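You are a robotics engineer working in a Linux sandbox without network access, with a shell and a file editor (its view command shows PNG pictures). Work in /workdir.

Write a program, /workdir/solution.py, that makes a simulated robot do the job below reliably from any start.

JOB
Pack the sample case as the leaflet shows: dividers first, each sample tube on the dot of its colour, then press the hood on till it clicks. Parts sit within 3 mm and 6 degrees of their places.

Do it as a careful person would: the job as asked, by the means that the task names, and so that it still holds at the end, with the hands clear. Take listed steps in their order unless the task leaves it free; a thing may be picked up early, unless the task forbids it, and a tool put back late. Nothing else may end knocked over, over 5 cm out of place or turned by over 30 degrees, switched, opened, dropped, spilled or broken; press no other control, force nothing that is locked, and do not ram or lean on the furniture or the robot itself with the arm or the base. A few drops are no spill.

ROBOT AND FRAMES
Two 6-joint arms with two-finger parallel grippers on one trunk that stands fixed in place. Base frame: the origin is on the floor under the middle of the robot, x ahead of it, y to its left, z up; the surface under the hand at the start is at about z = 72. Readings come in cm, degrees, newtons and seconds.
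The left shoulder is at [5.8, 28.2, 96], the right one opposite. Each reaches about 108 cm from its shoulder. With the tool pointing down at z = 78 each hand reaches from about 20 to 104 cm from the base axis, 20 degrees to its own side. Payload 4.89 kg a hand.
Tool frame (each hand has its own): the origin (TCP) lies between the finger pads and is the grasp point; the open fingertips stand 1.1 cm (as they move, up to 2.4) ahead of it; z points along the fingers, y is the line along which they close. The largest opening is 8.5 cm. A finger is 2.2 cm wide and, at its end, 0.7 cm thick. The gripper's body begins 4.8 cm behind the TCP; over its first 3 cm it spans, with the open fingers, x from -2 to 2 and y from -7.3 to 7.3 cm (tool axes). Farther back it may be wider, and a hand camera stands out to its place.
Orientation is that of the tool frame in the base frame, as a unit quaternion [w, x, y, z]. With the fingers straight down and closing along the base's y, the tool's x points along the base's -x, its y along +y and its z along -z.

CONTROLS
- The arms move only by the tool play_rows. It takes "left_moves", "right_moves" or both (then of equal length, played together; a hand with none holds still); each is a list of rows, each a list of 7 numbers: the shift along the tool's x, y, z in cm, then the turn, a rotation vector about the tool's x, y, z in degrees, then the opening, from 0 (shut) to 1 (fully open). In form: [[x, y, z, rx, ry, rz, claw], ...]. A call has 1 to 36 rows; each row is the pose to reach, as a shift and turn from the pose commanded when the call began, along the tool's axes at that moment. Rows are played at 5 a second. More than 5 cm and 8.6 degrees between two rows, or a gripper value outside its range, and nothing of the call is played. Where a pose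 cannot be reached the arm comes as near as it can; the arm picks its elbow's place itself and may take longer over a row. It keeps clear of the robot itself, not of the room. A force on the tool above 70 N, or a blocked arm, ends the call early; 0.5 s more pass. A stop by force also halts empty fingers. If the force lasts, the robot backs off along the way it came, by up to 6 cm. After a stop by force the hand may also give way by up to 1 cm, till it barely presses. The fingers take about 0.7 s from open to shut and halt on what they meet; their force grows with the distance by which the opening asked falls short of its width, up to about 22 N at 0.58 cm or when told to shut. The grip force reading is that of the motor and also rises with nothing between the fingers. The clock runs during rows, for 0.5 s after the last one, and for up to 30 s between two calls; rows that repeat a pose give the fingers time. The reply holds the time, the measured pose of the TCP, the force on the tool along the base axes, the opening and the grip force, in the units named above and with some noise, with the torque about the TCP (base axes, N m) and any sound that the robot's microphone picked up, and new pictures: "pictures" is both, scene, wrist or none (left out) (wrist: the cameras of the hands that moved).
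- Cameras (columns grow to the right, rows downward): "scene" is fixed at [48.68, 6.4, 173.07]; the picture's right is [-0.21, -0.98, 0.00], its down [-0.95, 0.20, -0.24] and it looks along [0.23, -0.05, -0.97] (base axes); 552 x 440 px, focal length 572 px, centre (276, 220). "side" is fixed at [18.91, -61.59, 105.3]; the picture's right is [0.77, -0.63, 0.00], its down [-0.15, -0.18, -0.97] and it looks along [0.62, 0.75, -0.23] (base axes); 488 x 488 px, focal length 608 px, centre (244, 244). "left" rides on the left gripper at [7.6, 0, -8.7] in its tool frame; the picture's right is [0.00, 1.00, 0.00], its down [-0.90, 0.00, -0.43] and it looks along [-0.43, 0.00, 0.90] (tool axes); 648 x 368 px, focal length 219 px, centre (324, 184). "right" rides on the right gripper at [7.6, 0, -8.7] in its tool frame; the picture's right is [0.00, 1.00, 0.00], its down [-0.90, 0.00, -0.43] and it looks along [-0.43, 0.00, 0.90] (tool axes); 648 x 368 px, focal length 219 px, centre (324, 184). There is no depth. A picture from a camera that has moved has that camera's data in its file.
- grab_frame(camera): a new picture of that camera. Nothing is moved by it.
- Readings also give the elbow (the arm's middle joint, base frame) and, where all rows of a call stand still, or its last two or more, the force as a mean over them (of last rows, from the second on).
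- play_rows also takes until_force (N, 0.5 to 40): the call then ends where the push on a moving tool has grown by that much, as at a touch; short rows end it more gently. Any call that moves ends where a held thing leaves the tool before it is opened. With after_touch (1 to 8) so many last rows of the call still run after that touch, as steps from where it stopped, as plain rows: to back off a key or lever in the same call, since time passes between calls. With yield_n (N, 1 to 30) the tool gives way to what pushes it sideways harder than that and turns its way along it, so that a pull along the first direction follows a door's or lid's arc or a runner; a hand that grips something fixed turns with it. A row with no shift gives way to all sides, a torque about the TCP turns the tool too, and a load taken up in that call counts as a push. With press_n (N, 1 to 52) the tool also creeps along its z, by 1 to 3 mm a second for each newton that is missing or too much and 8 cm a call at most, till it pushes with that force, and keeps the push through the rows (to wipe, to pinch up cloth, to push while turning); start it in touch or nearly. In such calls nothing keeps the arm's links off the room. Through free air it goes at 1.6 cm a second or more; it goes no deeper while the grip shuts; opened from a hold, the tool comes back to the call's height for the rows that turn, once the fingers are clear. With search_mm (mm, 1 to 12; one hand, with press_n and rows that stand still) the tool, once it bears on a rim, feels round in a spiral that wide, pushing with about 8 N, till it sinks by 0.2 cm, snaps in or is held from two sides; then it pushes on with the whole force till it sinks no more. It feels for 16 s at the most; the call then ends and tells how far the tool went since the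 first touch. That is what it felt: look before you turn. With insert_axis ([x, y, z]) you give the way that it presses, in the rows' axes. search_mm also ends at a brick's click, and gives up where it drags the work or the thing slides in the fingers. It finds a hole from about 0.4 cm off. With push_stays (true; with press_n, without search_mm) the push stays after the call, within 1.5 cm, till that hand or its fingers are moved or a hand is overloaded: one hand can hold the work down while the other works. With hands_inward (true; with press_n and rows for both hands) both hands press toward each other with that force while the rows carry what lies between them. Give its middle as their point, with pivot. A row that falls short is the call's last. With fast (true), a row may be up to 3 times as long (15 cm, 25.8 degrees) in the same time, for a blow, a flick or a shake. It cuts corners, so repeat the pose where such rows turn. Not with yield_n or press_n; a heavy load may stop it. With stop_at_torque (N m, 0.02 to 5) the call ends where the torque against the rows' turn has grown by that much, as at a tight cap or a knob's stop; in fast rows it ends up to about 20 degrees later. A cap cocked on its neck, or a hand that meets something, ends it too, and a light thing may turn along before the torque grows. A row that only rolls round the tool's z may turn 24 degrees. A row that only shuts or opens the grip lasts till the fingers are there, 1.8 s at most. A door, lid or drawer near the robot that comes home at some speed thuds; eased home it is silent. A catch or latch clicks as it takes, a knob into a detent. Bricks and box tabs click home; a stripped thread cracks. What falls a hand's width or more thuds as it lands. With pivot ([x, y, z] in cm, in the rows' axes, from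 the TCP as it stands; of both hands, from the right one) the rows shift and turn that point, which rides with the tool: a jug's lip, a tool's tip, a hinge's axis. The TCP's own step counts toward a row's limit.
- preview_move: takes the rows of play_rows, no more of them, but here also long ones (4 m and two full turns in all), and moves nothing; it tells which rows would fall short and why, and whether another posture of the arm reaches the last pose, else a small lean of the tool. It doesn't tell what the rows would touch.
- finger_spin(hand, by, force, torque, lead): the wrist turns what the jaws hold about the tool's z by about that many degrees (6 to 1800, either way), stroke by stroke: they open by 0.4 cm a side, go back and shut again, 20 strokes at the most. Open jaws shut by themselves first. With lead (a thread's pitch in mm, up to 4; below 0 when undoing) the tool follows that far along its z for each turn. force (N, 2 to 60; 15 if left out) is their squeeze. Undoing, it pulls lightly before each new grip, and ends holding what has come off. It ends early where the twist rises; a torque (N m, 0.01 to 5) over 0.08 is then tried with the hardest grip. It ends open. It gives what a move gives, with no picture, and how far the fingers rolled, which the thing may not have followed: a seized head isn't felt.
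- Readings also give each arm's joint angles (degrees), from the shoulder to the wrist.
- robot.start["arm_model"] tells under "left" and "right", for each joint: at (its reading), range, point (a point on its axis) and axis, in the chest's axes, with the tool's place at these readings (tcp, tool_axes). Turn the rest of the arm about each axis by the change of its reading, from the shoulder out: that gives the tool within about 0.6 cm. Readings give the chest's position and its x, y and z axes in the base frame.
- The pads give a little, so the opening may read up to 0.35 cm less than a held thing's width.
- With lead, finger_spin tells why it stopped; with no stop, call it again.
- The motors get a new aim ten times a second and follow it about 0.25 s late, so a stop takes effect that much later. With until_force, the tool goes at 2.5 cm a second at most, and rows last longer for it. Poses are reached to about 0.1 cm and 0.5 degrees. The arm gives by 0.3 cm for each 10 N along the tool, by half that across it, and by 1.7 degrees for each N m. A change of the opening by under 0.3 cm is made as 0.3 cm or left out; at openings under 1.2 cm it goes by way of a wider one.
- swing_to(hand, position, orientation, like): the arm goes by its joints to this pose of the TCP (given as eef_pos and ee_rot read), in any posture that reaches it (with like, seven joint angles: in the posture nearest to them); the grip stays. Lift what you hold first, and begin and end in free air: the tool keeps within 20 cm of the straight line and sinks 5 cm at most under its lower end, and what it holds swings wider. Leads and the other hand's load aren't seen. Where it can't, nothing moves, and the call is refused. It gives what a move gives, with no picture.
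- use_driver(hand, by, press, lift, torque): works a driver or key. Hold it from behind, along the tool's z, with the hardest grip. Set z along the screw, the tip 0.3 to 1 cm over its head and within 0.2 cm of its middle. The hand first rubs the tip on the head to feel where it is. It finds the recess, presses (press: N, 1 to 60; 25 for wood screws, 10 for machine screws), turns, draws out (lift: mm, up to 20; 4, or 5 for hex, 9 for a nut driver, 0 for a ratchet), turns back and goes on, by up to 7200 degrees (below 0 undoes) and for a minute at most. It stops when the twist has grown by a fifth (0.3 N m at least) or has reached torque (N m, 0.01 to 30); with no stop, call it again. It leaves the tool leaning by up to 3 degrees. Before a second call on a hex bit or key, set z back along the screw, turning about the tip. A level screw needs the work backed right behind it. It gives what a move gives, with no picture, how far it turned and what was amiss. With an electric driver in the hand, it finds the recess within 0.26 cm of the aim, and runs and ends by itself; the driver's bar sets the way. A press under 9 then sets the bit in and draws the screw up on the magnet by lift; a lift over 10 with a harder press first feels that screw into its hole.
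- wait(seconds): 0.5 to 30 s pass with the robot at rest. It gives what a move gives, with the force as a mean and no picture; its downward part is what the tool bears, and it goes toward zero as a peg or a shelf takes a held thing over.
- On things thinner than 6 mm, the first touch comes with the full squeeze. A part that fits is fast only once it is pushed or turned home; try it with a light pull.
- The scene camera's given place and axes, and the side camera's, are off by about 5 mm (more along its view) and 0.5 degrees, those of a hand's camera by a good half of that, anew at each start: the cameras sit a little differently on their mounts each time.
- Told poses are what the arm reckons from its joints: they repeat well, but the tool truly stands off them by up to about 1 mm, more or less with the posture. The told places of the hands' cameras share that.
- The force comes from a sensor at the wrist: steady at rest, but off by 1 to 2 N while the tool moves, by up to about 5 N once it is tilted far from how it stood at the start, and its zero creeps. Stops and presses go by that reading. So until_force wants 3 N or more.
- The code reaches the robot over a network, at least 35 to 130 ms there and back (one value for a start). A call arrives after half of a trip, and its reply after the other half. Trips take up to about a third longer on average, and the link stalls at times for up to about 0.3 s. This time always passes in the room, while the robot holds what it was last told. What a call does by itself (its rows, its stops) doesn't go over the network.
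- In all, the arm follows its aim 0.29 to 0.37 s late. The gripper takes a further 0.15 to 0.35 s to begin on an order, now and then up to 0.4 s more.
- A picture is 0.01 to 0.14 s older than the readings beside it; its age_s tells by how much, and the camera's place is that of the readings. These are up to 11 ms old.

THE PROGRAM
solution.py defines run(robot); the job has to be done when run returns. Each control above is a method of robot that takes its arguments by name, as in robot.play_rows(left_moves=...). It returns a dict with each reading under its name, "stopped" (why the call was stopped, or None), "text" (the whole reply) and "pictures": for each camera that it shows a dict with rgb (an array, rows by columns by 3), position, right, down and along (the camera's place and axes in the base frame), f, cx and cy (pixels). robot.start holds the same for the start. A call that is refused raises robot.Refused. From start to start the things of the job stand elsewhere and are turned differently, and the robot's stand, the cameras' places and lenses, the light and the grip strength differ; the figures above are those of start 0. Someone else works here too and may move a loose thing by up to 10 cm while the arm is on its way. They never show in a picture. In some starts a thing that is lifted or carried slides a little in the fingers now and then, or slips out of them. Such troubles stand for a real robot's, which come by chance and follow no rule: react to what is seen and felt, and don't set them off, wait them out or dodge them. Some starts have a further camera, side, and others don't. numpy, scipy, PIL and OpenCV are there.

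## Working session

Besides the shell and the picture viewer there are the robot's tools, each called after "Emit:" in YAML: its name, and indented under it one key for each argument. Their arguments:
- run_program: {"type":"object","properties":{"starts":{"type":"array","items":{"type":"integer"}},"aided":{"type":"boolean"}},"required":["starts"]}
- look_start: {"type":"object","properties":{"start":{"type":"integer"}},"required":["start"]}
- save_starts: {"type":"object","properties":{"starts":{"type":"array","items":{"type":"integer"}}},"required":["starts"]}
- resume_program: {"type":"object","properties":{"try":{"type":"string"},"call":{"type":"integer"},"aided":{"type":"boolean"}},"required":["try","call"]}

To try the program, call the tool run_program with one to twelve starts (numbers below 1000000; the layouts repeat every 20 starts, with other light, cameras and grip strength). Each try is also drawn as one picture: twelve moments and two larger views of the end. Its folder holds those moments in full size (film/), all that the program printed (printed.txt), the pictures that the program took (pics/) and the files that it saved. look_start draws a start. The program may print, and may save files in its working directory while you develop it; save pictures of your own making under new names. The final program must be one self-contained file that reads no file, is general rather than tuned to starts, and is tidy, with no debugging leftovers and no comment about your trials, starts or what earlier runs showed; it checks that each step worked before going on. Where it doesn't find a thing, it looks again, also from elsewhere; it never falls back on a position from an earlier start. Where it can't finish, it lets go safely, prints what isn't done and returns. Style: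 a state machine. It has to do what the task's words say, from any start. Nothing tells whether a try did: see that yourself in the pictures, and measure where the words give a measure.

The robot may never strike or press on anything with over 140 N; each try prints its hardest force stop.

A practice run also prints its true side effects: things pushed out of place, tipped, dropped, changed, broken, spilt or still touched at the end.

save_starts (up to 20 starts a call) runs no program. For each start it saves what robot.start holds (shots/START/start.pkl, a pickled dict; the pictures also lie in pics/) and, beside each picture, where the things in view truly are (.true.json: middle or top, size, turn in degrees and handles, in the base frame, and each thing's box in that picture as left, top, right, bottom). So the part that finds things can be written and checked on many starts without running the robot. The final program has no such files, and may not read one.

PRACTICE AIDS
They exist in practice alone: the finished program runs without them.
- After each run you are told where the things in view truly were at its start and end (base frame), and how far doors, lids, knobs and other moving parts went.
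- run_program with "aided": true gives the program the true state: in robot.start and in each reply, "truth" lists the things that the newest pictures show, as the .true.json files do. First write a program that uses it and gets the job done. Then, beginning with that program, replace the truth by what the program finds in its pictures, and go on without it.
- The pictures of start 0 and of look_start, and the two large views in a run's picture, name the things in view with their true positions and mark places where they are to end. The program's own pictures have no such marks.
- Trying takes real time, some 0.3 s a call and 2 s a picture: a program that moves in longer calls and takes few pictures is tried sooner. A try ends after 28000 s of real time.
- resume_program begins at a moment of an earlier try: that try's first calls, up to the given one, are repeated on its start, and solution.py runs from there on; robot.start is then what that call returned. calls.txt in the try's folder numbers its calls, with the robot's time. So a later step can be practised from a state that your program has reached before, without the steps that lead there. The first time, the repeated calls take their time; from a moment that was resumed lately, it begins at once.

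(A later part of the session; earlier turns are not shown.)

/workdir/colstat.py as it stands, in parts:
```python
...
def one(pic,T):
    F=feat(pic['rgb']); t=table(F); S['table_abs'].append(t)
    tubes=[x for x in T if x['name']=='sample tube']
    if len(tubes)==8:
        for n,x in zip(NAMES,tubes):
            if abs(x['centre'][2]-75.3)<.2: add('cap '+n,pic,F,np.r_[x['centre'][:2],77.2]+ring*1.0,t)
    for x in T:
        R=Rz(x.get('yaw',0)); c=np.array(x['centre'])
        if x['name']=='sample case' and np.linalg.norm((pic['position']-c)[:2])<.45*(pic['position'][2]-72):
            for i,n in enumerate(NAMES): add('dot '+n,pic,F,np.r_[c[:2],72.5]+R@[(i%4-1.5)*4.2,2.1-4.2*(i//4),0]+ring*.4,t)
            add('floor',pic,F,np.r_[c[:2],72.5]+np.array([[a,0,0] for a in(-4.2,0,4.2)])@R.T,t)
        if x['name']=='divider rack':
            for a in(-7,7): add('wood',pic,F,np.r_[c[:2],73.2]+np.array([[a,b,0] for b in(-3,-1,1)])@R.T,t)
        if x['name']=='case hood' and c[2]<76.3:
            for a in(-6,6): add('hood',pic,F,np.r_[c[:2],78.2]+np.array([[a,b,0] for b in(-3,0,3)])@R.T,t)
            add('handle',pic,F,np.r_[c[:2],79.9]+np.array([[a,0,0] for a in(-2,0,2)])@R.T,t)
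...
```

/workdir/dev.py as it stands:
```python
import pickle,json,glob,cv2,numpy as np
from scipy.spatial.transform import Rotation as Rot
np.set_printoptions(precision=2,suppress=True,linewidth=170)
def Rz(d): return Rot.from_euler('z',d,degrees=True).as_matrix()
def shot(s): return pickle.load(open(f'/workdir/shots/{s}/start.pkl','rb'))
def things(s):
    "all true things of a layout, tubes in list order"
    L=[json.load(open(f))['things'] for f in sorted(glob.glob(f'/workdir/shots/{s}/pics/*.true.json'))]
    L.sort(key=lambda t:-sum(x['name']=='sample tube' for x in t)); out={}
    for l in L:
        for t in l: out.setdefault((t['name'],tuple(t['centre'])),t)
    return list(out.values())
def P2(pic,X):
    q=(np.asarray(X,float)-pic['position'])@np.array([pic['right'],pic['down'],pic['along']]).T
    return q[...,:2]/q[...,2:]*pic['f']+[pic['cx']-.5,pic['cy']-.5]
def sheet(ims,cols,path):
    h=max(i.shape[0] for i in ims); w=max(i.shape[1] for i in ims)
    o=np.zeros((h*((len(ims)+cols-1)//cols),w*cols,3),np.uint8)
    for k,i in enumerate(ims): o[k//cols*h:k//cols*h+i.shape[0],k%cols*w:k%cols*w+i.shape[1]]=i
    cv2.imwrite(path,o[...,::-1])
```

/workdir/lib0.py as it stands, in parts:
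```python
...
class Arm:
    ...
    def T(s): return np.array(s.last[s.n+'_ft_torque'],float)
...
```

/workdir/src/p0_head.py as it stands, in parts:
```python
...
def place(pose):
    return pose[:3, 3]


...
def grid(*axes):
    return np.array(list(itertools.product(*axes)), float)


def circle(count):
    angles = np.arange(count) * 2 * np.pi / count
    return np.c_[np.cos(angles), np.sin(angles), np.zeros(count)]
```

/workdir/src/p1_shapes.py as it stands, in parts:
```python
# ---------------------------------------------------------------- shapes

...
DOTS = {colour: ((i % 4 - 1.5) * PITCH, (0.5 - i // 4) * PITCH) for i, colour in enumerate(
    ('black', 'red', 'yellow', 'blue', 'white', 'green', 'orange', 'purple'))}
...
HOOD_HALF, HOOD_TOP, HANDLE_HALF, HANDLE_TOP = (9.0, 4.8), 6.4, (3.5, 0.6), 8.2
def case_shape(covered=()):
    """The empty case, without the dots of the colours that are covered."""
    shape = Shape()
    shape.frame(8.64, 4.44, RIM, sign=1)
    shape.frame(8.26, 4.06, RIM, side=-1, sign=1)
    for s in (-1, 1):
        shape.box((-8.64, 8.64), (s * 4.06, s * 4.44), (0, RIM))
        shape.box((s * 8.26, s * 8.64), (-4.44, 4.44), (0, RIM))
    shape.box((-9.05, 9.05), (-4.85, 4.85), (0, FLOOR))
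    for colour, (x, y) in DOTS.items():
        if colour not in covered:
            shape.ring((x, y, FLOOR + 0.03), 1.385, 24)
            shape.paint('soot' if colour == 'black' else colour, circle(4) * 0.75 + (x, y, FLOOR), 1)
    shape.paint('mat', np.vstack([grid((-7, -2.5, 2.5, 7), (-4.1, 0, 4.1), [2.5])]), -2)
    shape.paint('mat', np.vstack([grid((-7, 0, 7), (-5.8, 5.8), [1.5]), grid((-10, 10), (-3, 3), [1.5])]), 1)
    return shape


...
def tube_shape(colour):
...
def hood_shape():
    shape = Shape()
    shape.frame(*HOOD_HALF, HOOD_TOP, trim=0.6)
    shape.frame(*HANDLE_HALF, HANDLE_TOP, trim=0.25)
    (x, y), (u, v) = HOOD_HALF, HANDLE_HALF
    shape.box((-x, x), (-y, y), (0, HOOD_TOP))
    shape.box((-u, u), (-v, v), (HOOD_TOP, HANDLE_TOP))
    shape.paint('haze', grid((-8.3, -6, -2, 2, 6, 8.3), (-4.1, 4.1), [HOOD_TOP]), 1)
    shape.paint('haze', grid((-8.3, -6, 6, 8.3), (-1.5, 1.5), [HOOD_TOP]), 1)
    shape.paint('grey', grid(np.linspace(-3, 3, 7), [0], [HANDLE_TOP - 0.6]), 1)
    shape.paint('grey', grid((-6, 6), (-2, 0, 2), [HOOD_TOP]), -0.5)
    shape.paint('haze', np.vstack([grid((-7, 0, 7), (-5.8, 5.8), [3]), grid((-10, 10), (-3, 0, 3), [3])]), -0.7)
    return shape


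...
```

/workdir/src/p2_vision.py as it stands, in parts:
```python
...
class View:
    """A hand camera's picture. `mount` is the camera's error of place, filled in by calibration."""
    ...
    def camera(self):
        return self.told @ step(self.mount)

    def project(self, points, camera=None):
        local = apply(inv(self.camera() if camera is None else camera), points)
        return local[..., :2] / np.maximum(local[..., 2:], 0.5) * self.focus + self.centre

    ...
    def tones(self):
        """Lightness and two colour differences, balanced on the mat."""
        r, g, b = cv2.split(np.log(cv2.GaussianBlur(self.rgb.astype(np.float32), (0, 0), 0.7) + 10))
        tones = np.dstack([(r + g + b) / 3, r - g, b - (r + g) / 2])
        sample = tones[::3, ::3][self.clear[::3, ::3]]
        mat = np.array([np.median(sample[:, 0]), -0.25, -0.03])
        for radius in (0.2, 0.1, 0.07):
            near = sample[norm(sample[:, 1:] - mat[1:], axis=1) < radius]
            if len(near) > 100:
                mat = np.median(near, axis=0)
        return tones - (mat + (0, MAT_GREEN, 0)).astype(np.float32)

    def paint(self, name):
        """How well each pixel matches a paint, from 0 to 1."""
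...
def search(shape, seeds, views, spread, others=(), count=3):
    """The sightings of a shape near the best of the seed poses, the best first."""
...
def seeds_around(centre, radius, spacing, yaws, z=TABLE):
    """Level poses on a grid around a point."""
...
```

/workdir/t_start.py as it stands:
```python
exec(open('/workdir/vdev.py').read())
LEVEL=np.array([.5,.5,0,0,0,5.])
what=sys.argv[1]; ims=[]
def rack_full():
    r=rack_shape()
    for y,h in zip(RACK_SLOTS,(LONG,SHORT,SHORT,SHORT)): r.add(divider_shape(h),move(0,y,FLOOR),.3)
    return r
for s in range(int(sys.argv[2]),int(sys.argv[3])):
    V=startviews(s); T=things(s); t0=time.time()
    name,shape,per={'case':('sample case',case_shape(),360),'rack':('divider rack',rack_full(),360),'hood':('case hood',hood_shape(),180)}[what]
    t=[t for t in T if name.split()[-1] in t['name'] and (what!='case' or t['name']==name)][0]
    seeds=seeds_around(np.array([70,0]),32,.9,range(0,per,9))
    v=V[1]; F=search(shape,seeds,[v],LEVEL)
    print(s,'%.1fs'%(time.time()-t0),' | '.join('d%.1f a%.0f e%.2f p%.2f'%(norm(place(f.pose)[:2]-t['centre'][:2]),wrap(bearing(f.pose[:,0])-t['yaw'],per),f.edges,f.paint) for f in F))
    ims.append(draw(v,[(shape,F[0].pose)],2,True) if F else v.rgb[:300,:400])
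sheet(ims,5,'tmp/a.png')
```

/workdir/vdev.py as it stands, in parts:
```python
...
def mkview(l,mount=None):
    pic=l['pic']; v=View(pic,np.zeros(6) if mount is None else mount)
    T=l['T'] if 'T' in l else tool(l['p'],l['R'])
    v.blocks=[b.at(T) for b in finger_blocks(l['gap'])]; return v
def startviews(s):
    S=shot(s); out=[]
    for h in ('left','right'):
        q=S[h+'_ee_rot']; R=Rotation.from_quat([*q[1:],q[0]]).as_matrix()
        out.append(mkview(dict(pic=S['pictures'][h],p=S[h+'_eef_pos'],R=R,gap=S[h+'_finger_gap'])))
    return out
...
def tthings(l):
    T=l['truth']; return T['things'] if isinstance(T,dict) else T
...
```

```bash
cd /workdir && python t_start.py case 20 40 | cut -c1-80; python t_start.py rack 0 40 | cut -c1-100; cp tmp/a.png tmp/b.png;  python t_start.py hood 0 20 | cut -c1-110
```

```text
20 0.7s d0.6 a-1 e0.98 p0.96
21 1.0s d0.5 a-0 e0.94 p0.96
22 1.0s d0.8 a-0 e0.90 p0.88
23 1.0s d0.4 a-0 e0.99 p0.91
24 0.9s d0.2 a0 e0.99 p0.84
25 0.9s d0.5 a0 e0.98 p0.82
26 0.8s d0.5 a-1 e0.91 p0.88
27 0.9s d0.6 a-1 e0.71 p0.65 | d0.6 a-1 e0.71 p0.65
28 0.8s d0.4 a0 e0.98 p0.81
29 0.9s d0.4 a0 e0.87 p0.78
30 0.9s d0.5 a1 e0.85 p0.92
31 0.9s d0.8 a0 e0.97 p0.87
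32 0.9s d0.2 a-0 e0.97 p0.84
33 0.7s d0.2 a-0 e0.99 p0.82
34 0.8s d0.4 a0 e0.99 p0.94
35 1.0s d0.4 a0 e0.85 p0.90
36 1.0s d0.3 a0 e0.98 p0.87
37 1.0s d0.3 a0 e0.93 p0.90
38 0.9s d0.3 a0 e0.97 p0.92
39 0.9s d0.3 a-1 e0.97 p0.60 | d0.3 a-1 e0.97 p0.60
0 1.3s d0.5 a-0 e0.94 p0.98 | d0.5 a180 e0.80 p0.84 | d3.0 a179 e0.54 p0.62
1 1.0s d0.1 a0 e0.94 p0.96 | d0.1 a-180 e0.82 p0.93 | d1.6 a-180 e0.23 p0.60
2 0.9s d0.3 a1 e0.98 p0.95 | d0.3 a-179 e0.85 p0.75 | d1.8 a6 e0.31 p0.58
0 0.6s d0.8 a-0 e0.89 p0.31 | d4.4 a58 e0.36 p0.43 | d4.1 a-21 e0.21 p0.43
1 0.5s d3.7 a5 e0.35 p0.34 | d24.3 a-64 e0.31 p0.34 | d29.6 a25 e0.20 p0.38
2 0.5s d3.6 a90 e0.50 p0.43 | d4.6 a65 e0.35 p0.44 | d2.8 a74 e0.24 p0.47
3 0.4s d20.9 a87 e0.45 p0.32 | d16.7 a83 e0.35 p0.32 | d22.4 a-3 e0.37 p0.26
4 0.5s d0.5 a-0 e0.66 p0.48 | d0.5 a-1 e0.66 p0.48 | d7.3 a24 e0.33 p0.38
5 0.5s d14.6 a87 e0.42 p0.37 | d15.8 a-63 e0.31 p0.39 | d16.0 a68 e0.27 p0.38
6 0.5s d0.8 a0 e0.88 p0.55 | d0.8 a0 e0.88 p0.55 | d2.2 a-4 e0.47 p0.62
7 0.5s d0.5 a1 e0.69 p0.48 | d2.1 a1 e0.72 p0.41 | d1.6 a3 e0.56 p0.50
8 0.5s d0.6 a0 e0.79 p0.54 | d4.5 a29 e0.34 p0.63 | d3.5 a-11 e0.32 p0.63
9 0.5s d39.8 a-22 e0.20 p0.11 | d38.3 a-6 e0.18 p0.10 | d38.4 a-57 e0.16 p0.08
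10 0.5s d8.9 a-49 e0.46 p0.29 | d20.2 a-16 e0.27 p0.34 | d28.0 a13 e0.30 p0.31
11 0.6s d24.0 a-79 e0.46 p0.36 | d5.3 a-34 e0.39 p0.36 | d22.9 a-0 e0.42 p0.31
12 0.6s d27.2 a-83 e0.40 p0.37 | d26.5 a6 e0.33 p0.34 | d29.2 a34 e0.27 p0.35
13 0.5s d3.4 a-67 e0.45 p0.39 | d1.7 a-43 e0.39 p0.42 | d6.3 a88 e0.36 p0.43
14 0.6s d0.5 a-0 e0.71 p0.45 | d3.9 a-1 e0.48 p0.44 | d1.8 a8 e0.45 p0.44
15 0.5s d8.2 a69 e0.49 p0.41 | d2.1 a-44 e0.48 p0.41 | d5.5 a-68 e0.44 p0.44
16 0.5s d0.3 a-0 e0.85 p0.29 | d1.3 a-0 e0.66 p0.33 | d4.2 a0 e0.64 p0.27
17 0.4s d16.4 a-89 e0.38 p0.40 | d4.5 a-90 e0.43 p0.34 | d17.4 a-87 e0.32 p0.41
18 0.5s d0.8 a-0 e0.77 p0.61 | d0.8 a-0 e0.77 p0.61 | d3.0 a-1 e0.59 p0.53
19 0.5s d2.2 a-50 e0.40 p0.41 | d6.6 a-58 e0.32 p0.38 | d8.7 a80 e0.30 p0.36Traceback (most recent call last):
  File "/workdir/t_start.py", line 11, in <module>
    t=[t for t in T if name.split()[-1] in t['name'] and (what!='case' or t['name']==name)][0]
      ~~~~~~~~~~~~~~~~~~~~~~~~~~~~~~~~~~~~~~~~~~~~~~~~~~~~~~~~~~~~~~~~~~~~~~~~~~~~~~~~~~~~~^^^
IndexError: list index out of range
```

View /workdir/tmp/a.png

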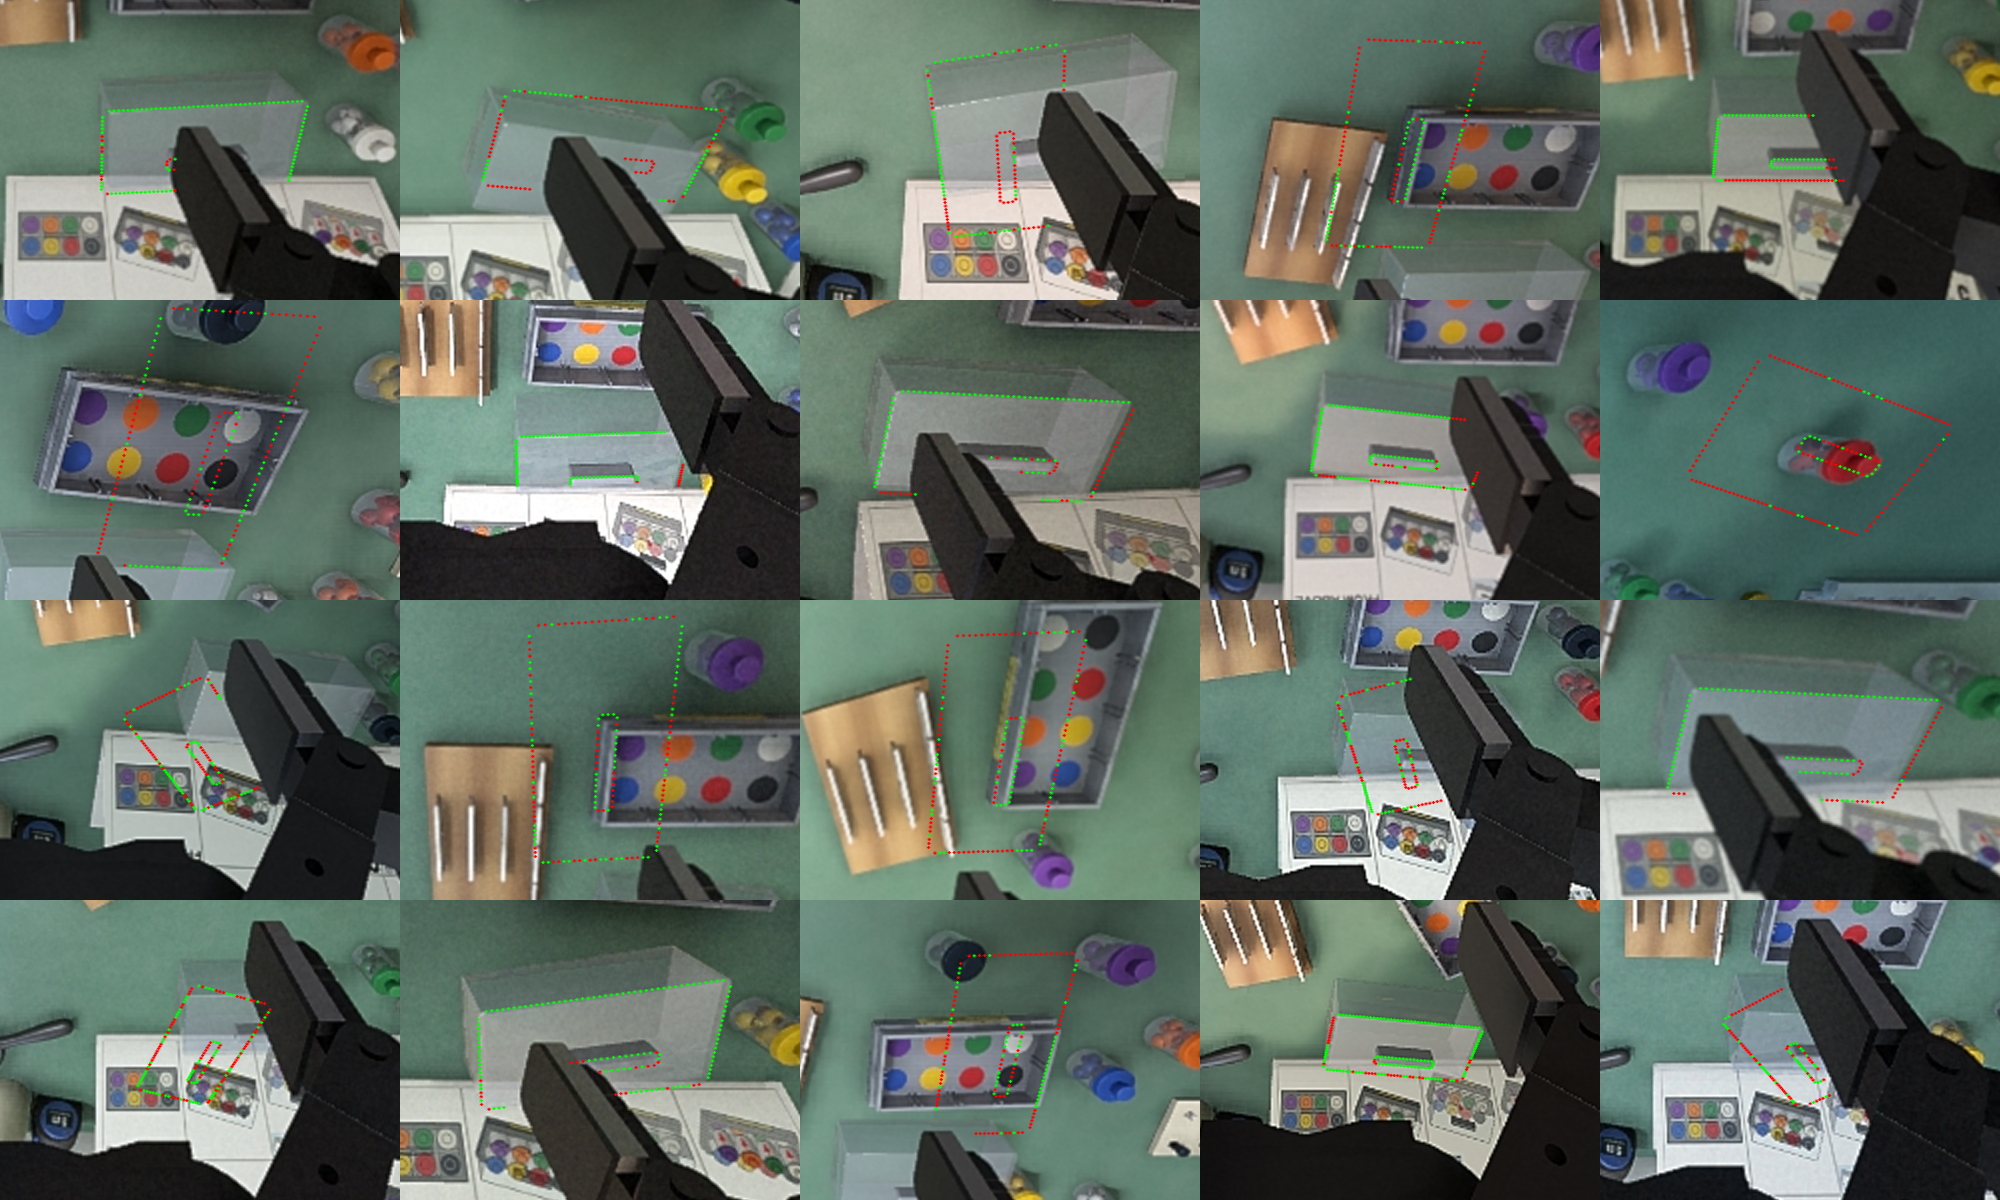

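```bash
cd /workdir && python - <<'EOF'
s=open('src/p2_vision.py').read()
a=s.index("        mat = np.array([np.median"); b=s.index("        return tones - ")
s=s[:a]+"""        counts, reds, blues = np.histogram2d(*sample[:, 1:].T, bins=(30, 40), range=((-0.8, -0.1), (-0.45, 0.5)))
        i, j = np.unravel_index(cv2.GaussianBlur(counts, (0, 0), 1.5).argmax(), counts.shape)
        mat = np.array([0, reds[i], blues[j]])
        for _ in range(2):
            mat = np.median(sample[np.argsort(norm(sample[:, 1:] - mat[1:], axis=1))[:len(sample) // 5]], axis=0)
"""+s[b:]
open('src/p2_vision.py','w').write(s)
exec(open('/workdir/vdev.py').read())
ims=[]
for s in (1,9,11,17):
    v=startviews(s)[1]; t=v.tones
    c=np.dstack([128+t[...,0]*100,128+(t[...,1]+.22)*400,128+t[...,2]*400]).clip(0,255).astype(np.uint8)
    ims+=[v.rgb,(np.dstack([v.paint('haze'),v.paint('mat'),v.paint('grey')])*255).astype(np.uint8),cv2.applyColorMap(c[...,1],cv2.COLORMAP_TURBO)[...,::-1]]
sheet(ims,3,'tmp/a.png')
EOF
```

```text
(no output)
```

View /workdir/tmp/a.png

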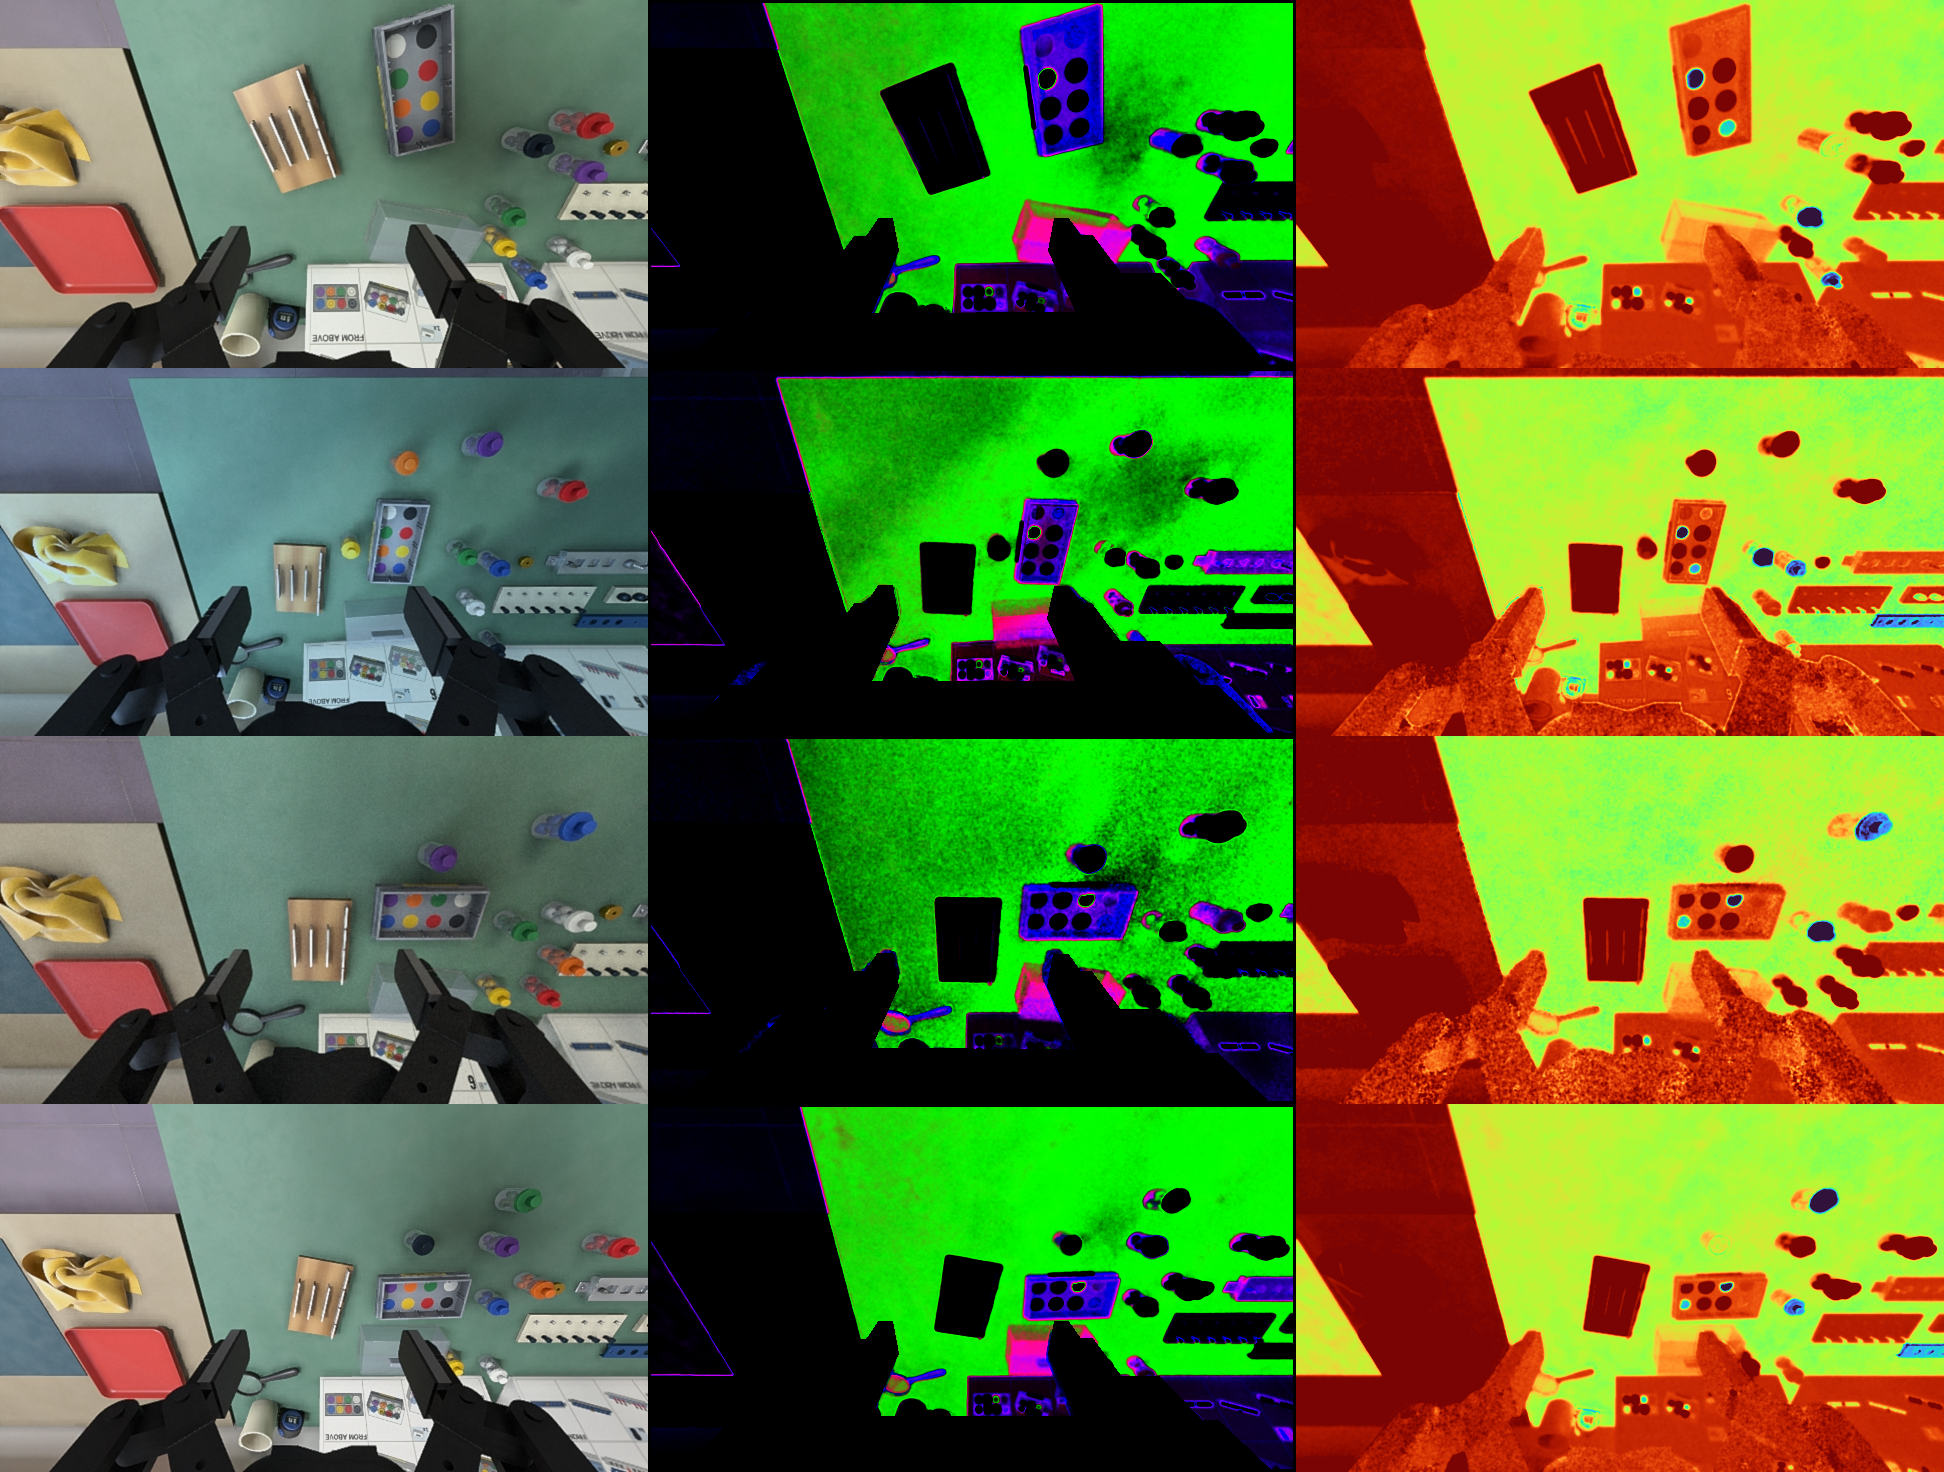

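```bash
cd /workdir && python - <<'EOF'
s=open('src/p1_shapes.py').read()
a=s.index("    shape.paint('haze', grid((-8.3"); b=s.index("    return shape",a)
s=s[:a]+"""    shape.paint('haze', np.vstack([grid((-8.3, -6, -2, 2, 6, 8.3), (-4.1, -2, 2, 4.1), [HOOD_TOP])]), 1)
    shape.paint('haze', np.vstack([grid((-7, -2.5, 2.5, 7), (-5.7, 5.7), [HOOD_TOP]),
                                   grid((-9.9, 9.9), (-3, 0, 3), [HOOD_TOP])]), -0.7)
"""+s[b:]
open('src/p1_shapes.py','w').write(s)
s=open('t_start.py').read()
s=s.replace("""    t=[t for t in T if name.split()[-1] in t['name'] and (what!='case' or t['name']==name)][0]
""","""    t=[t for t in T if name.split()[-1] in t['name'] and (what!='case' or t['name']==name)]
    if not t: t=[dict(centre=[0,0],yaw=0)]
    t=t[0]
""").replace("for f in F))","for f in F[:2]))")
open('t_start.py','w').write(s)
EOF
python t_start.py rack 0 20 | cut -c1-100 | paste - - ;  python t_start.py hood 0 20 | paste - -
cat > t_tubes.py <<'EOF'
exec(open('/workdir/vdev.py').read())
for s in range(int(sys.argv[1]),int(sys.argv[2])):
    V=startviews(s); T=[t for t in things(s) if t['name']=='sample tube']; t0=time.time(); out=''
    for k,c in enumerate(DOTS):
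        seeds=seeds_around(np.array([70,15]),42,.7,[0])
        F=search(tube_shape(c),seeds,V[:1],np.array([.4,.4,0,0,0,0]))
        d=[norm(place(f.pose)[:2]-T[k]['centre'][:2]) for f in F]
        good=[f for f,x in zip(F,d) if x<1.5]; bad=[f for f,x in zip(F,d) if x>=1.5]
        out+=' %s:%s/%s'%(c[:3],'%.2f+%.2f'%(good[0].edges,good[0].paint) if good else '---------','%.2f'%bad[0].score if bad else '    ')
    print(s,'%.0fs'%(time.time()-t0),out.replace('0.','.'))
EOF
python t_tubes.py 0 20
```

```text
0 1.0s d0.5 a-0 e0.94 p0.95 | d0.5 a180 e0.80 p0.81	1 1.0s d0.1 a0 e0.94 p0.92 | d0.1 a-180 e0.82 p0.88
2 1.0s d0.3 a1 e0.98 p0.95 | d0.3 a-179 e0.85 p0.74	3 0.9s d76.1 a-7 e0.99 p0.95 | d76.1 a173 e0.88 p0.80
4 0.9s d0.3 a-0 e0.94 p0.95 | d0.3 a180 e0.80 p0.90	5 0.9s d0.3 a-0 e0.81 p0.95 | d0.3 a-180 e0.77 p0.92
6 0.9s d78.8 a-1 e0.95 p0.98 | d78.8 a179 e0.82 p0.93	7 0.9s d0.5 a-0 e0.89 p0.96 | d0.5 a180 e0.78 p0.75
8 0.9s d0.4 a-0 e0.99 p0.95 | d0.5 a180 e0.85 p0.92	9 0.8s d0.2 a-0 e0.93 p0.84 | d0.2 a180 e0.78 p0.73
10 0.9s d0.4 a0 e0.94 p0.93 | d0.4 a-180 e0.79 p0.90	11 0.9s d0.6 a0 e0.71 p0.94 | d0.5 a179 e0.63 p0.82
12 0.9s d0.4 a1 e0.96 p0.91 | d0.5 a-179 e0.85 p0.75	13 0.8s d69.8 a10 e0.95 p0.97 | d69.8 a-170 e0.84 p0.93
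14 0.9s d0.2 a-0 e0.96 p0.97 | d0.2 a180 e0.83 p0.76	15 0.9s d65.7 a32 e0.96 p0.93 | d65.7 a-148 e0.88 p0.90
16 0.9s d2.7 a-180 e0.60 p0.29 | d5.2 a-179 e0.53 p0.28	17 0.8s d70.8 a-11 e0.93 p0.95 | d70.8 a169 e0.80 p0.80
18 0.8s d0.4 a0 e0.93 p0.94 | d0.4 a-179 e0.84 p0.92	19 0.8s d70.5 a-1 e0.91 p0.94 | d70.5 a179 e0.78 p0.79
0 0.4s d0.8 a-0 e0.89 p0.33 | d2.4 a-1 e0.63 p0.50	1 0.3s d0.1 a0 e0.72 p0.33 | d3.9 a32 e0.26 p0.31
2 0.3s d0.7 a1 e0.76 p0.37 | d3.3 a1 e0.55 p0.51	3 0.3s d0.5 a0 e0.98 p0.16 | d5.7 a2 e0.40 p0.15
4 0.3s d3.6 a-65 e0.41 p0.37 | d6.6 a-86 e0.43 p0.33	5 0.3s d0.7 a-0 e0.73 p0.33 | d1.6 a2 e0.65 p0.36
6 0.3s d2.7 a-4 e0.62 p0.58 | d7.5 a85 e0.41 p0.51	7 0.3s d0.8 a1 e0.66 p0.56 | d0.8 a1 e0.66 p0.56
8 0.4s d6.5 a-8 e0.37 p0.62 | d7.5 a-20 e0.38 p0.60	9 0.4s d5.2 a1 e0.51 p0.26 | d4.7 a86 e0.41 p0.28
10 0.3s d1.8 a9 e0.51 p0.21 | d4.4 a10 e0.45 p0.24	11 0.3s d8.9 a-83 e0.56 p0.20 | d8.9 a-83 e0.55 p0.20
12 0.4s d29.4 a-84 e0.55 p0.11 | d23.2 a-85 e0.37 p0.18	13 0.3s d6.9 a-85 e0.57 p0.18 | d6.3 a89 e0.36 p0.33
14 0.3s d0.5 a-0 e0.71 p0.47 | d2.1 a5 e0.46 p0.47	15 0.3s d5.1 a-84 e0.45 p0.38 | d6.0 a-68 e0.46 p0.36
16 0.3s d1.3 a-1 e0.65 p0.20 | d1.3 a-1 e0.65 p0.20	17 0.4s d6.2 a-89 e0.44 p0.50 | d6.2 a85 e0.40 p0.33
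18 0.4s d0.8 a-0 e0.77 p0.30 | d3.3 a2 e0.54 p0.43	19 0.3s d8.5 a80 e0.46 p0.30 | d9.0 a-69 e0.36 p0.26
0 1s  bla:.65+.82/     red:.88+.92/.88 yel:.86+.97/     blu:.68+.59/.76 whi:.85+.73/1.08 gre:.93+.83/     ora:---------/.93 pur:.65+.85/    
1 1s  bla:.85+.96/     red:.87+.95/     yel:---------/.93 blu:.91+.79/     whi:---------/.99 gre:.92+.93/     ora:---------/.71 pur:.89+.92/    
2 1s  bla:.85+.91/     red:.79+.79/.84 yel:1.00+.87/     blu:.79+.97/     whi:---------/.94 gre:.77+.86/     ora:.86+.90/     pur:.81+.80/    
3 1s  bla:.90+.88/     red:---------/.66 yel:1.00+.98/     blu:.94+.84/     whi:.90+.53/1.00 gre:.91+.87/     ora:.83+.59/     pur:.97+.57/    
4 1s  bla:.77+.94/     red:.93+.97/     yel:.90+.83/     blu:.94+.93/     whi:---------/1.15 gre:.84+.87/     ora:.96+.89/     pur:---------/.99
5 1s  bla:.89+.93/     red:.94+.89/     yel:.75+.97/     blu:.91+.73/     whi:.75+.67/1.03 gre:.90+.93/     ora:.83+.85/     pur:.82+.79/    
6 1s  bla:.90+.74/.85 red:.99+.98/     yel:.88+.33/.81 blu:.96+.88/     whi:.76+.91/.97 gre:.94+.83/     ora:---------/.74 pur:.77+.85/    
7 1s  bla:.97+.40/1.06 red:---------/.87 yel:.96+.61/.83 blu:.96+.84/     whi:.95+.74/1.16 gre:.99+.85/     ora:.97+.83/     pur:.91+.93/    
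8 1s  bla:.61+.89/     red:.93+.82/.92 yel:.84+.82/     blu:.93+.75/     whi:.93+.95/.95 gre:.94+.93/     ora:.85+.85/     pur:.96+.91/.95
9 1s  bla:---------/.86 red:.89+.99/     yel:---------/1.35 blu:.96+.92/     whi:.93+.67/1.21 gre:---------/.77 ora:.99+.63/.74 pur:.88+.94/.85
10 1s  bla:---------/.86 red:.92+.98/     yel:.78+.83/.77 blu:.89+.87/     whi:.76+.82/1.03 gre:.86+.91/     ora:.99+.78/     pur:.93+.74/    
11 1s  bla:.76+.89/1.04 red:.99+.93/     yel:.76+.89/     blu:.89+.80/     whi:.93+.95/1.04 gre:.90+.92/     ora:.75+.94/     pur:.96+.84/    
12 1s  bla:.95+.89/     red:.89+.97/     yel:---------/.93 blu:.89+.82/     whi:.74+.67/1.10 gre:.94+.84/.98 ora:.94+.89/     pur:.97+.77/    
13 1s  bla:.93+.91/     red:---------/.98 yel:.85+.84/.72 blu:1.00+.87/     whi:---------/1.07 gre:.88+.91/     ora:.88+.93/     pur:.87+.91/    
14 1s  bla:.94+.33/1.01 red:.85+.93/     yel:---------/.84 blu:.97+.65/     whi:.96+.58/1.16 gre:.70+.67/     ora:.94+.56/     pur:1.00+.69/    
15 1s  bla:.93+.82/1.03 red:.96+.94/     yel:.90+.81/     blu:.88+.87/     whi:.88+.70/1.04 gre:.98+.78/.93 ora:.88+.50/.77 pur:.92+.94/    
16 1s  bla:.97+.96/     red:.94+.97/     yel:---------/.87 blu:.96+.62/     whi:---------/1.07 gre:.90+.77/.68 ora:.68+.34/.78 pur:.83+.88/    
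17 1s  bla:.93+.93/     red:1.00+.99/     yel:.54+.67/.85 blu:.93+.73/     whi:.68+.68/1.05 gre:---------/1.04 ora:.89+.72/.79 pur:.78+.95/    
18 1s  bla:.93+.85/     red:.95+.79/     yel:.72+.88/     blu:.96+.96/     whi:---------/1.21 gre:.93+.83/     ora:.89+.89/     pur:.96+.79/    
19 1s  bla:.90+.91/     red:.77+.96/     yel:.94+.33/.76 blu:.85+.80/     whi:.87+.79/.94 gre:.93+.95/     ora:.96+.40/.73 pur:.84+.90/    
```

```bash
cd /workdir && python - <<'EOF'
exec(open('/workdir/vdev.py').read())
from collections import defaultdict
D=defaultdict(list)
for s in range(20):
    for t in things(s): D[t['name']].append(t)
for n,L in D.items():
    C=np.array([t['centre'] for t in L if 'centre' in t]); print(n,len(L),'x %.0f..%.0f y %.0f..%.0f'%(C[:,0].min(),C[:,0].max(),C[:,1].min(),C[:,1].max()),L[0].get('size'),L[0].get('foot_top_z'),'tilt',L[0].get('tilt'))
L=pickle.load(open('runs/003_start0/log.pkl','rb'))
print([ (i,[np.round(t['centre'][:2],1).tolist() for t in tthings(L[i]) if t['name']=='sample case']) for i in (0,1,2,3,32,33,34,35)])
L=pickle.load(open('runs/002_start0/log.pkl','rb')); print(len(L),L[0].keys(),[l.get('tag') for l in L]); print(np.load('tmp/v0.npy'))
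EOF
```

```text
sample case 20 x 54..78 y -2..13 [18.1, 9.7, 3.1] [72.0, 75.1] tilt 0
long divider 20 x 48..82 y -18..-3 [16.4, 0.3, 2.5] [72.5, 75.0] tilt 0
short divider 60 x 48..82 y -27..-6 [8.0, 0.3, 2.5] [72.5, 75.0] tilt 0
sample tube 160 x 42..99 y -8..46 [3.6, 3.6, 6.6] [72.0, 78.6] tilt 0
case hood 20 x 74..94 y -9..10 [18.0, 9.6, 8.2] [72.0, 80.2] tilt 0
thumb nut 20 x 57..77 y 31..41 [2.6, 2.6, 1.6] [72.0, 73.6] tilt 0
divider rack 14 x 48..82 y -22..-8 [17.6, 11.0, 1.2] [72.0, 73.2] tilt 0
loose plunger 5 x 80..90 y 30..40 [1.3, 1.3, 2.1] [72.5, 74.6] tilt 0
small spring 1 x 75..75 y 48..48 [0.7, 0.7, 1.0] [72.5, 73.5] tilt 0
[(0, [[67.8, -2.0]]), (1, [[67.8, -2.0]]), (2, [[67.8, -2.0]]), (3, [[73.2, -1.9]]), (32, [[74.4, -1.7]]), (33, [[74.4, -1.7]]), (34, [[74.4, -1.7]]), (35, [[74.4, -1.7]])]
13 dict_keys(['tag', 'hand', 'pic', 'p', 'R', 'gap', 'truth']) ['leaf', 'leaf2', 'hood', 'case_hi', 'case', 'case_top', 'case_top', 'case_lo', 'case_90', 'case_90', 'rack_90', 'rack_90', 'rack']
[ -0.06   0.02  -0.74   0.01   0.    -0.    67.82  -1.93 -89.46  72.55   4.2    4.2    1.38   0.    -0.  ]
```

```bash
cd /workdir && python - <<'EOF'
exec(open('/workdir/vdev.py').read())
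L=pickle.load(open('runs/002_start0/log.pkl','rb'))
S=shot(0); pic=S['pictures']['side']
v=View(pic,np.zeros(6)); im=cv2.resize(pic['rgb'],None,fx=1.5,fy=1.5)
for x in (90,95,100,105):
    for z in (72,82,92,102):
        u=v.project(np.array([x,-17,z]))*1.5; cv2.circle(im,tuple(u.astype(int).tolist()),3,(255,0,0),-1); cv2.putText(im,f'{x},{z}',tuple(u.astype(int).tolist()),0,.35,(255,0,0))
V=[mkview(L[i],np.array([-.06,.02,-.74,.5,0,0])) for i in (0,1)]
sheet([im,V[0].rgb,V[1].rgb],3,'tmp/a.png')
for w in V: print(w.camera()[:3])
EOF
```

```text
[[  0.     0.5    0.87  73.16]
 [  1.    -0.    -0.    -2.07]
 [  0.     0.87  -0.5  105.  ]]
[[-0.    0.5   0.87 76.15]
 [ 1.    0.    0.   -2.19]
 [-0.    0.87 -0.5  98.15]]
```

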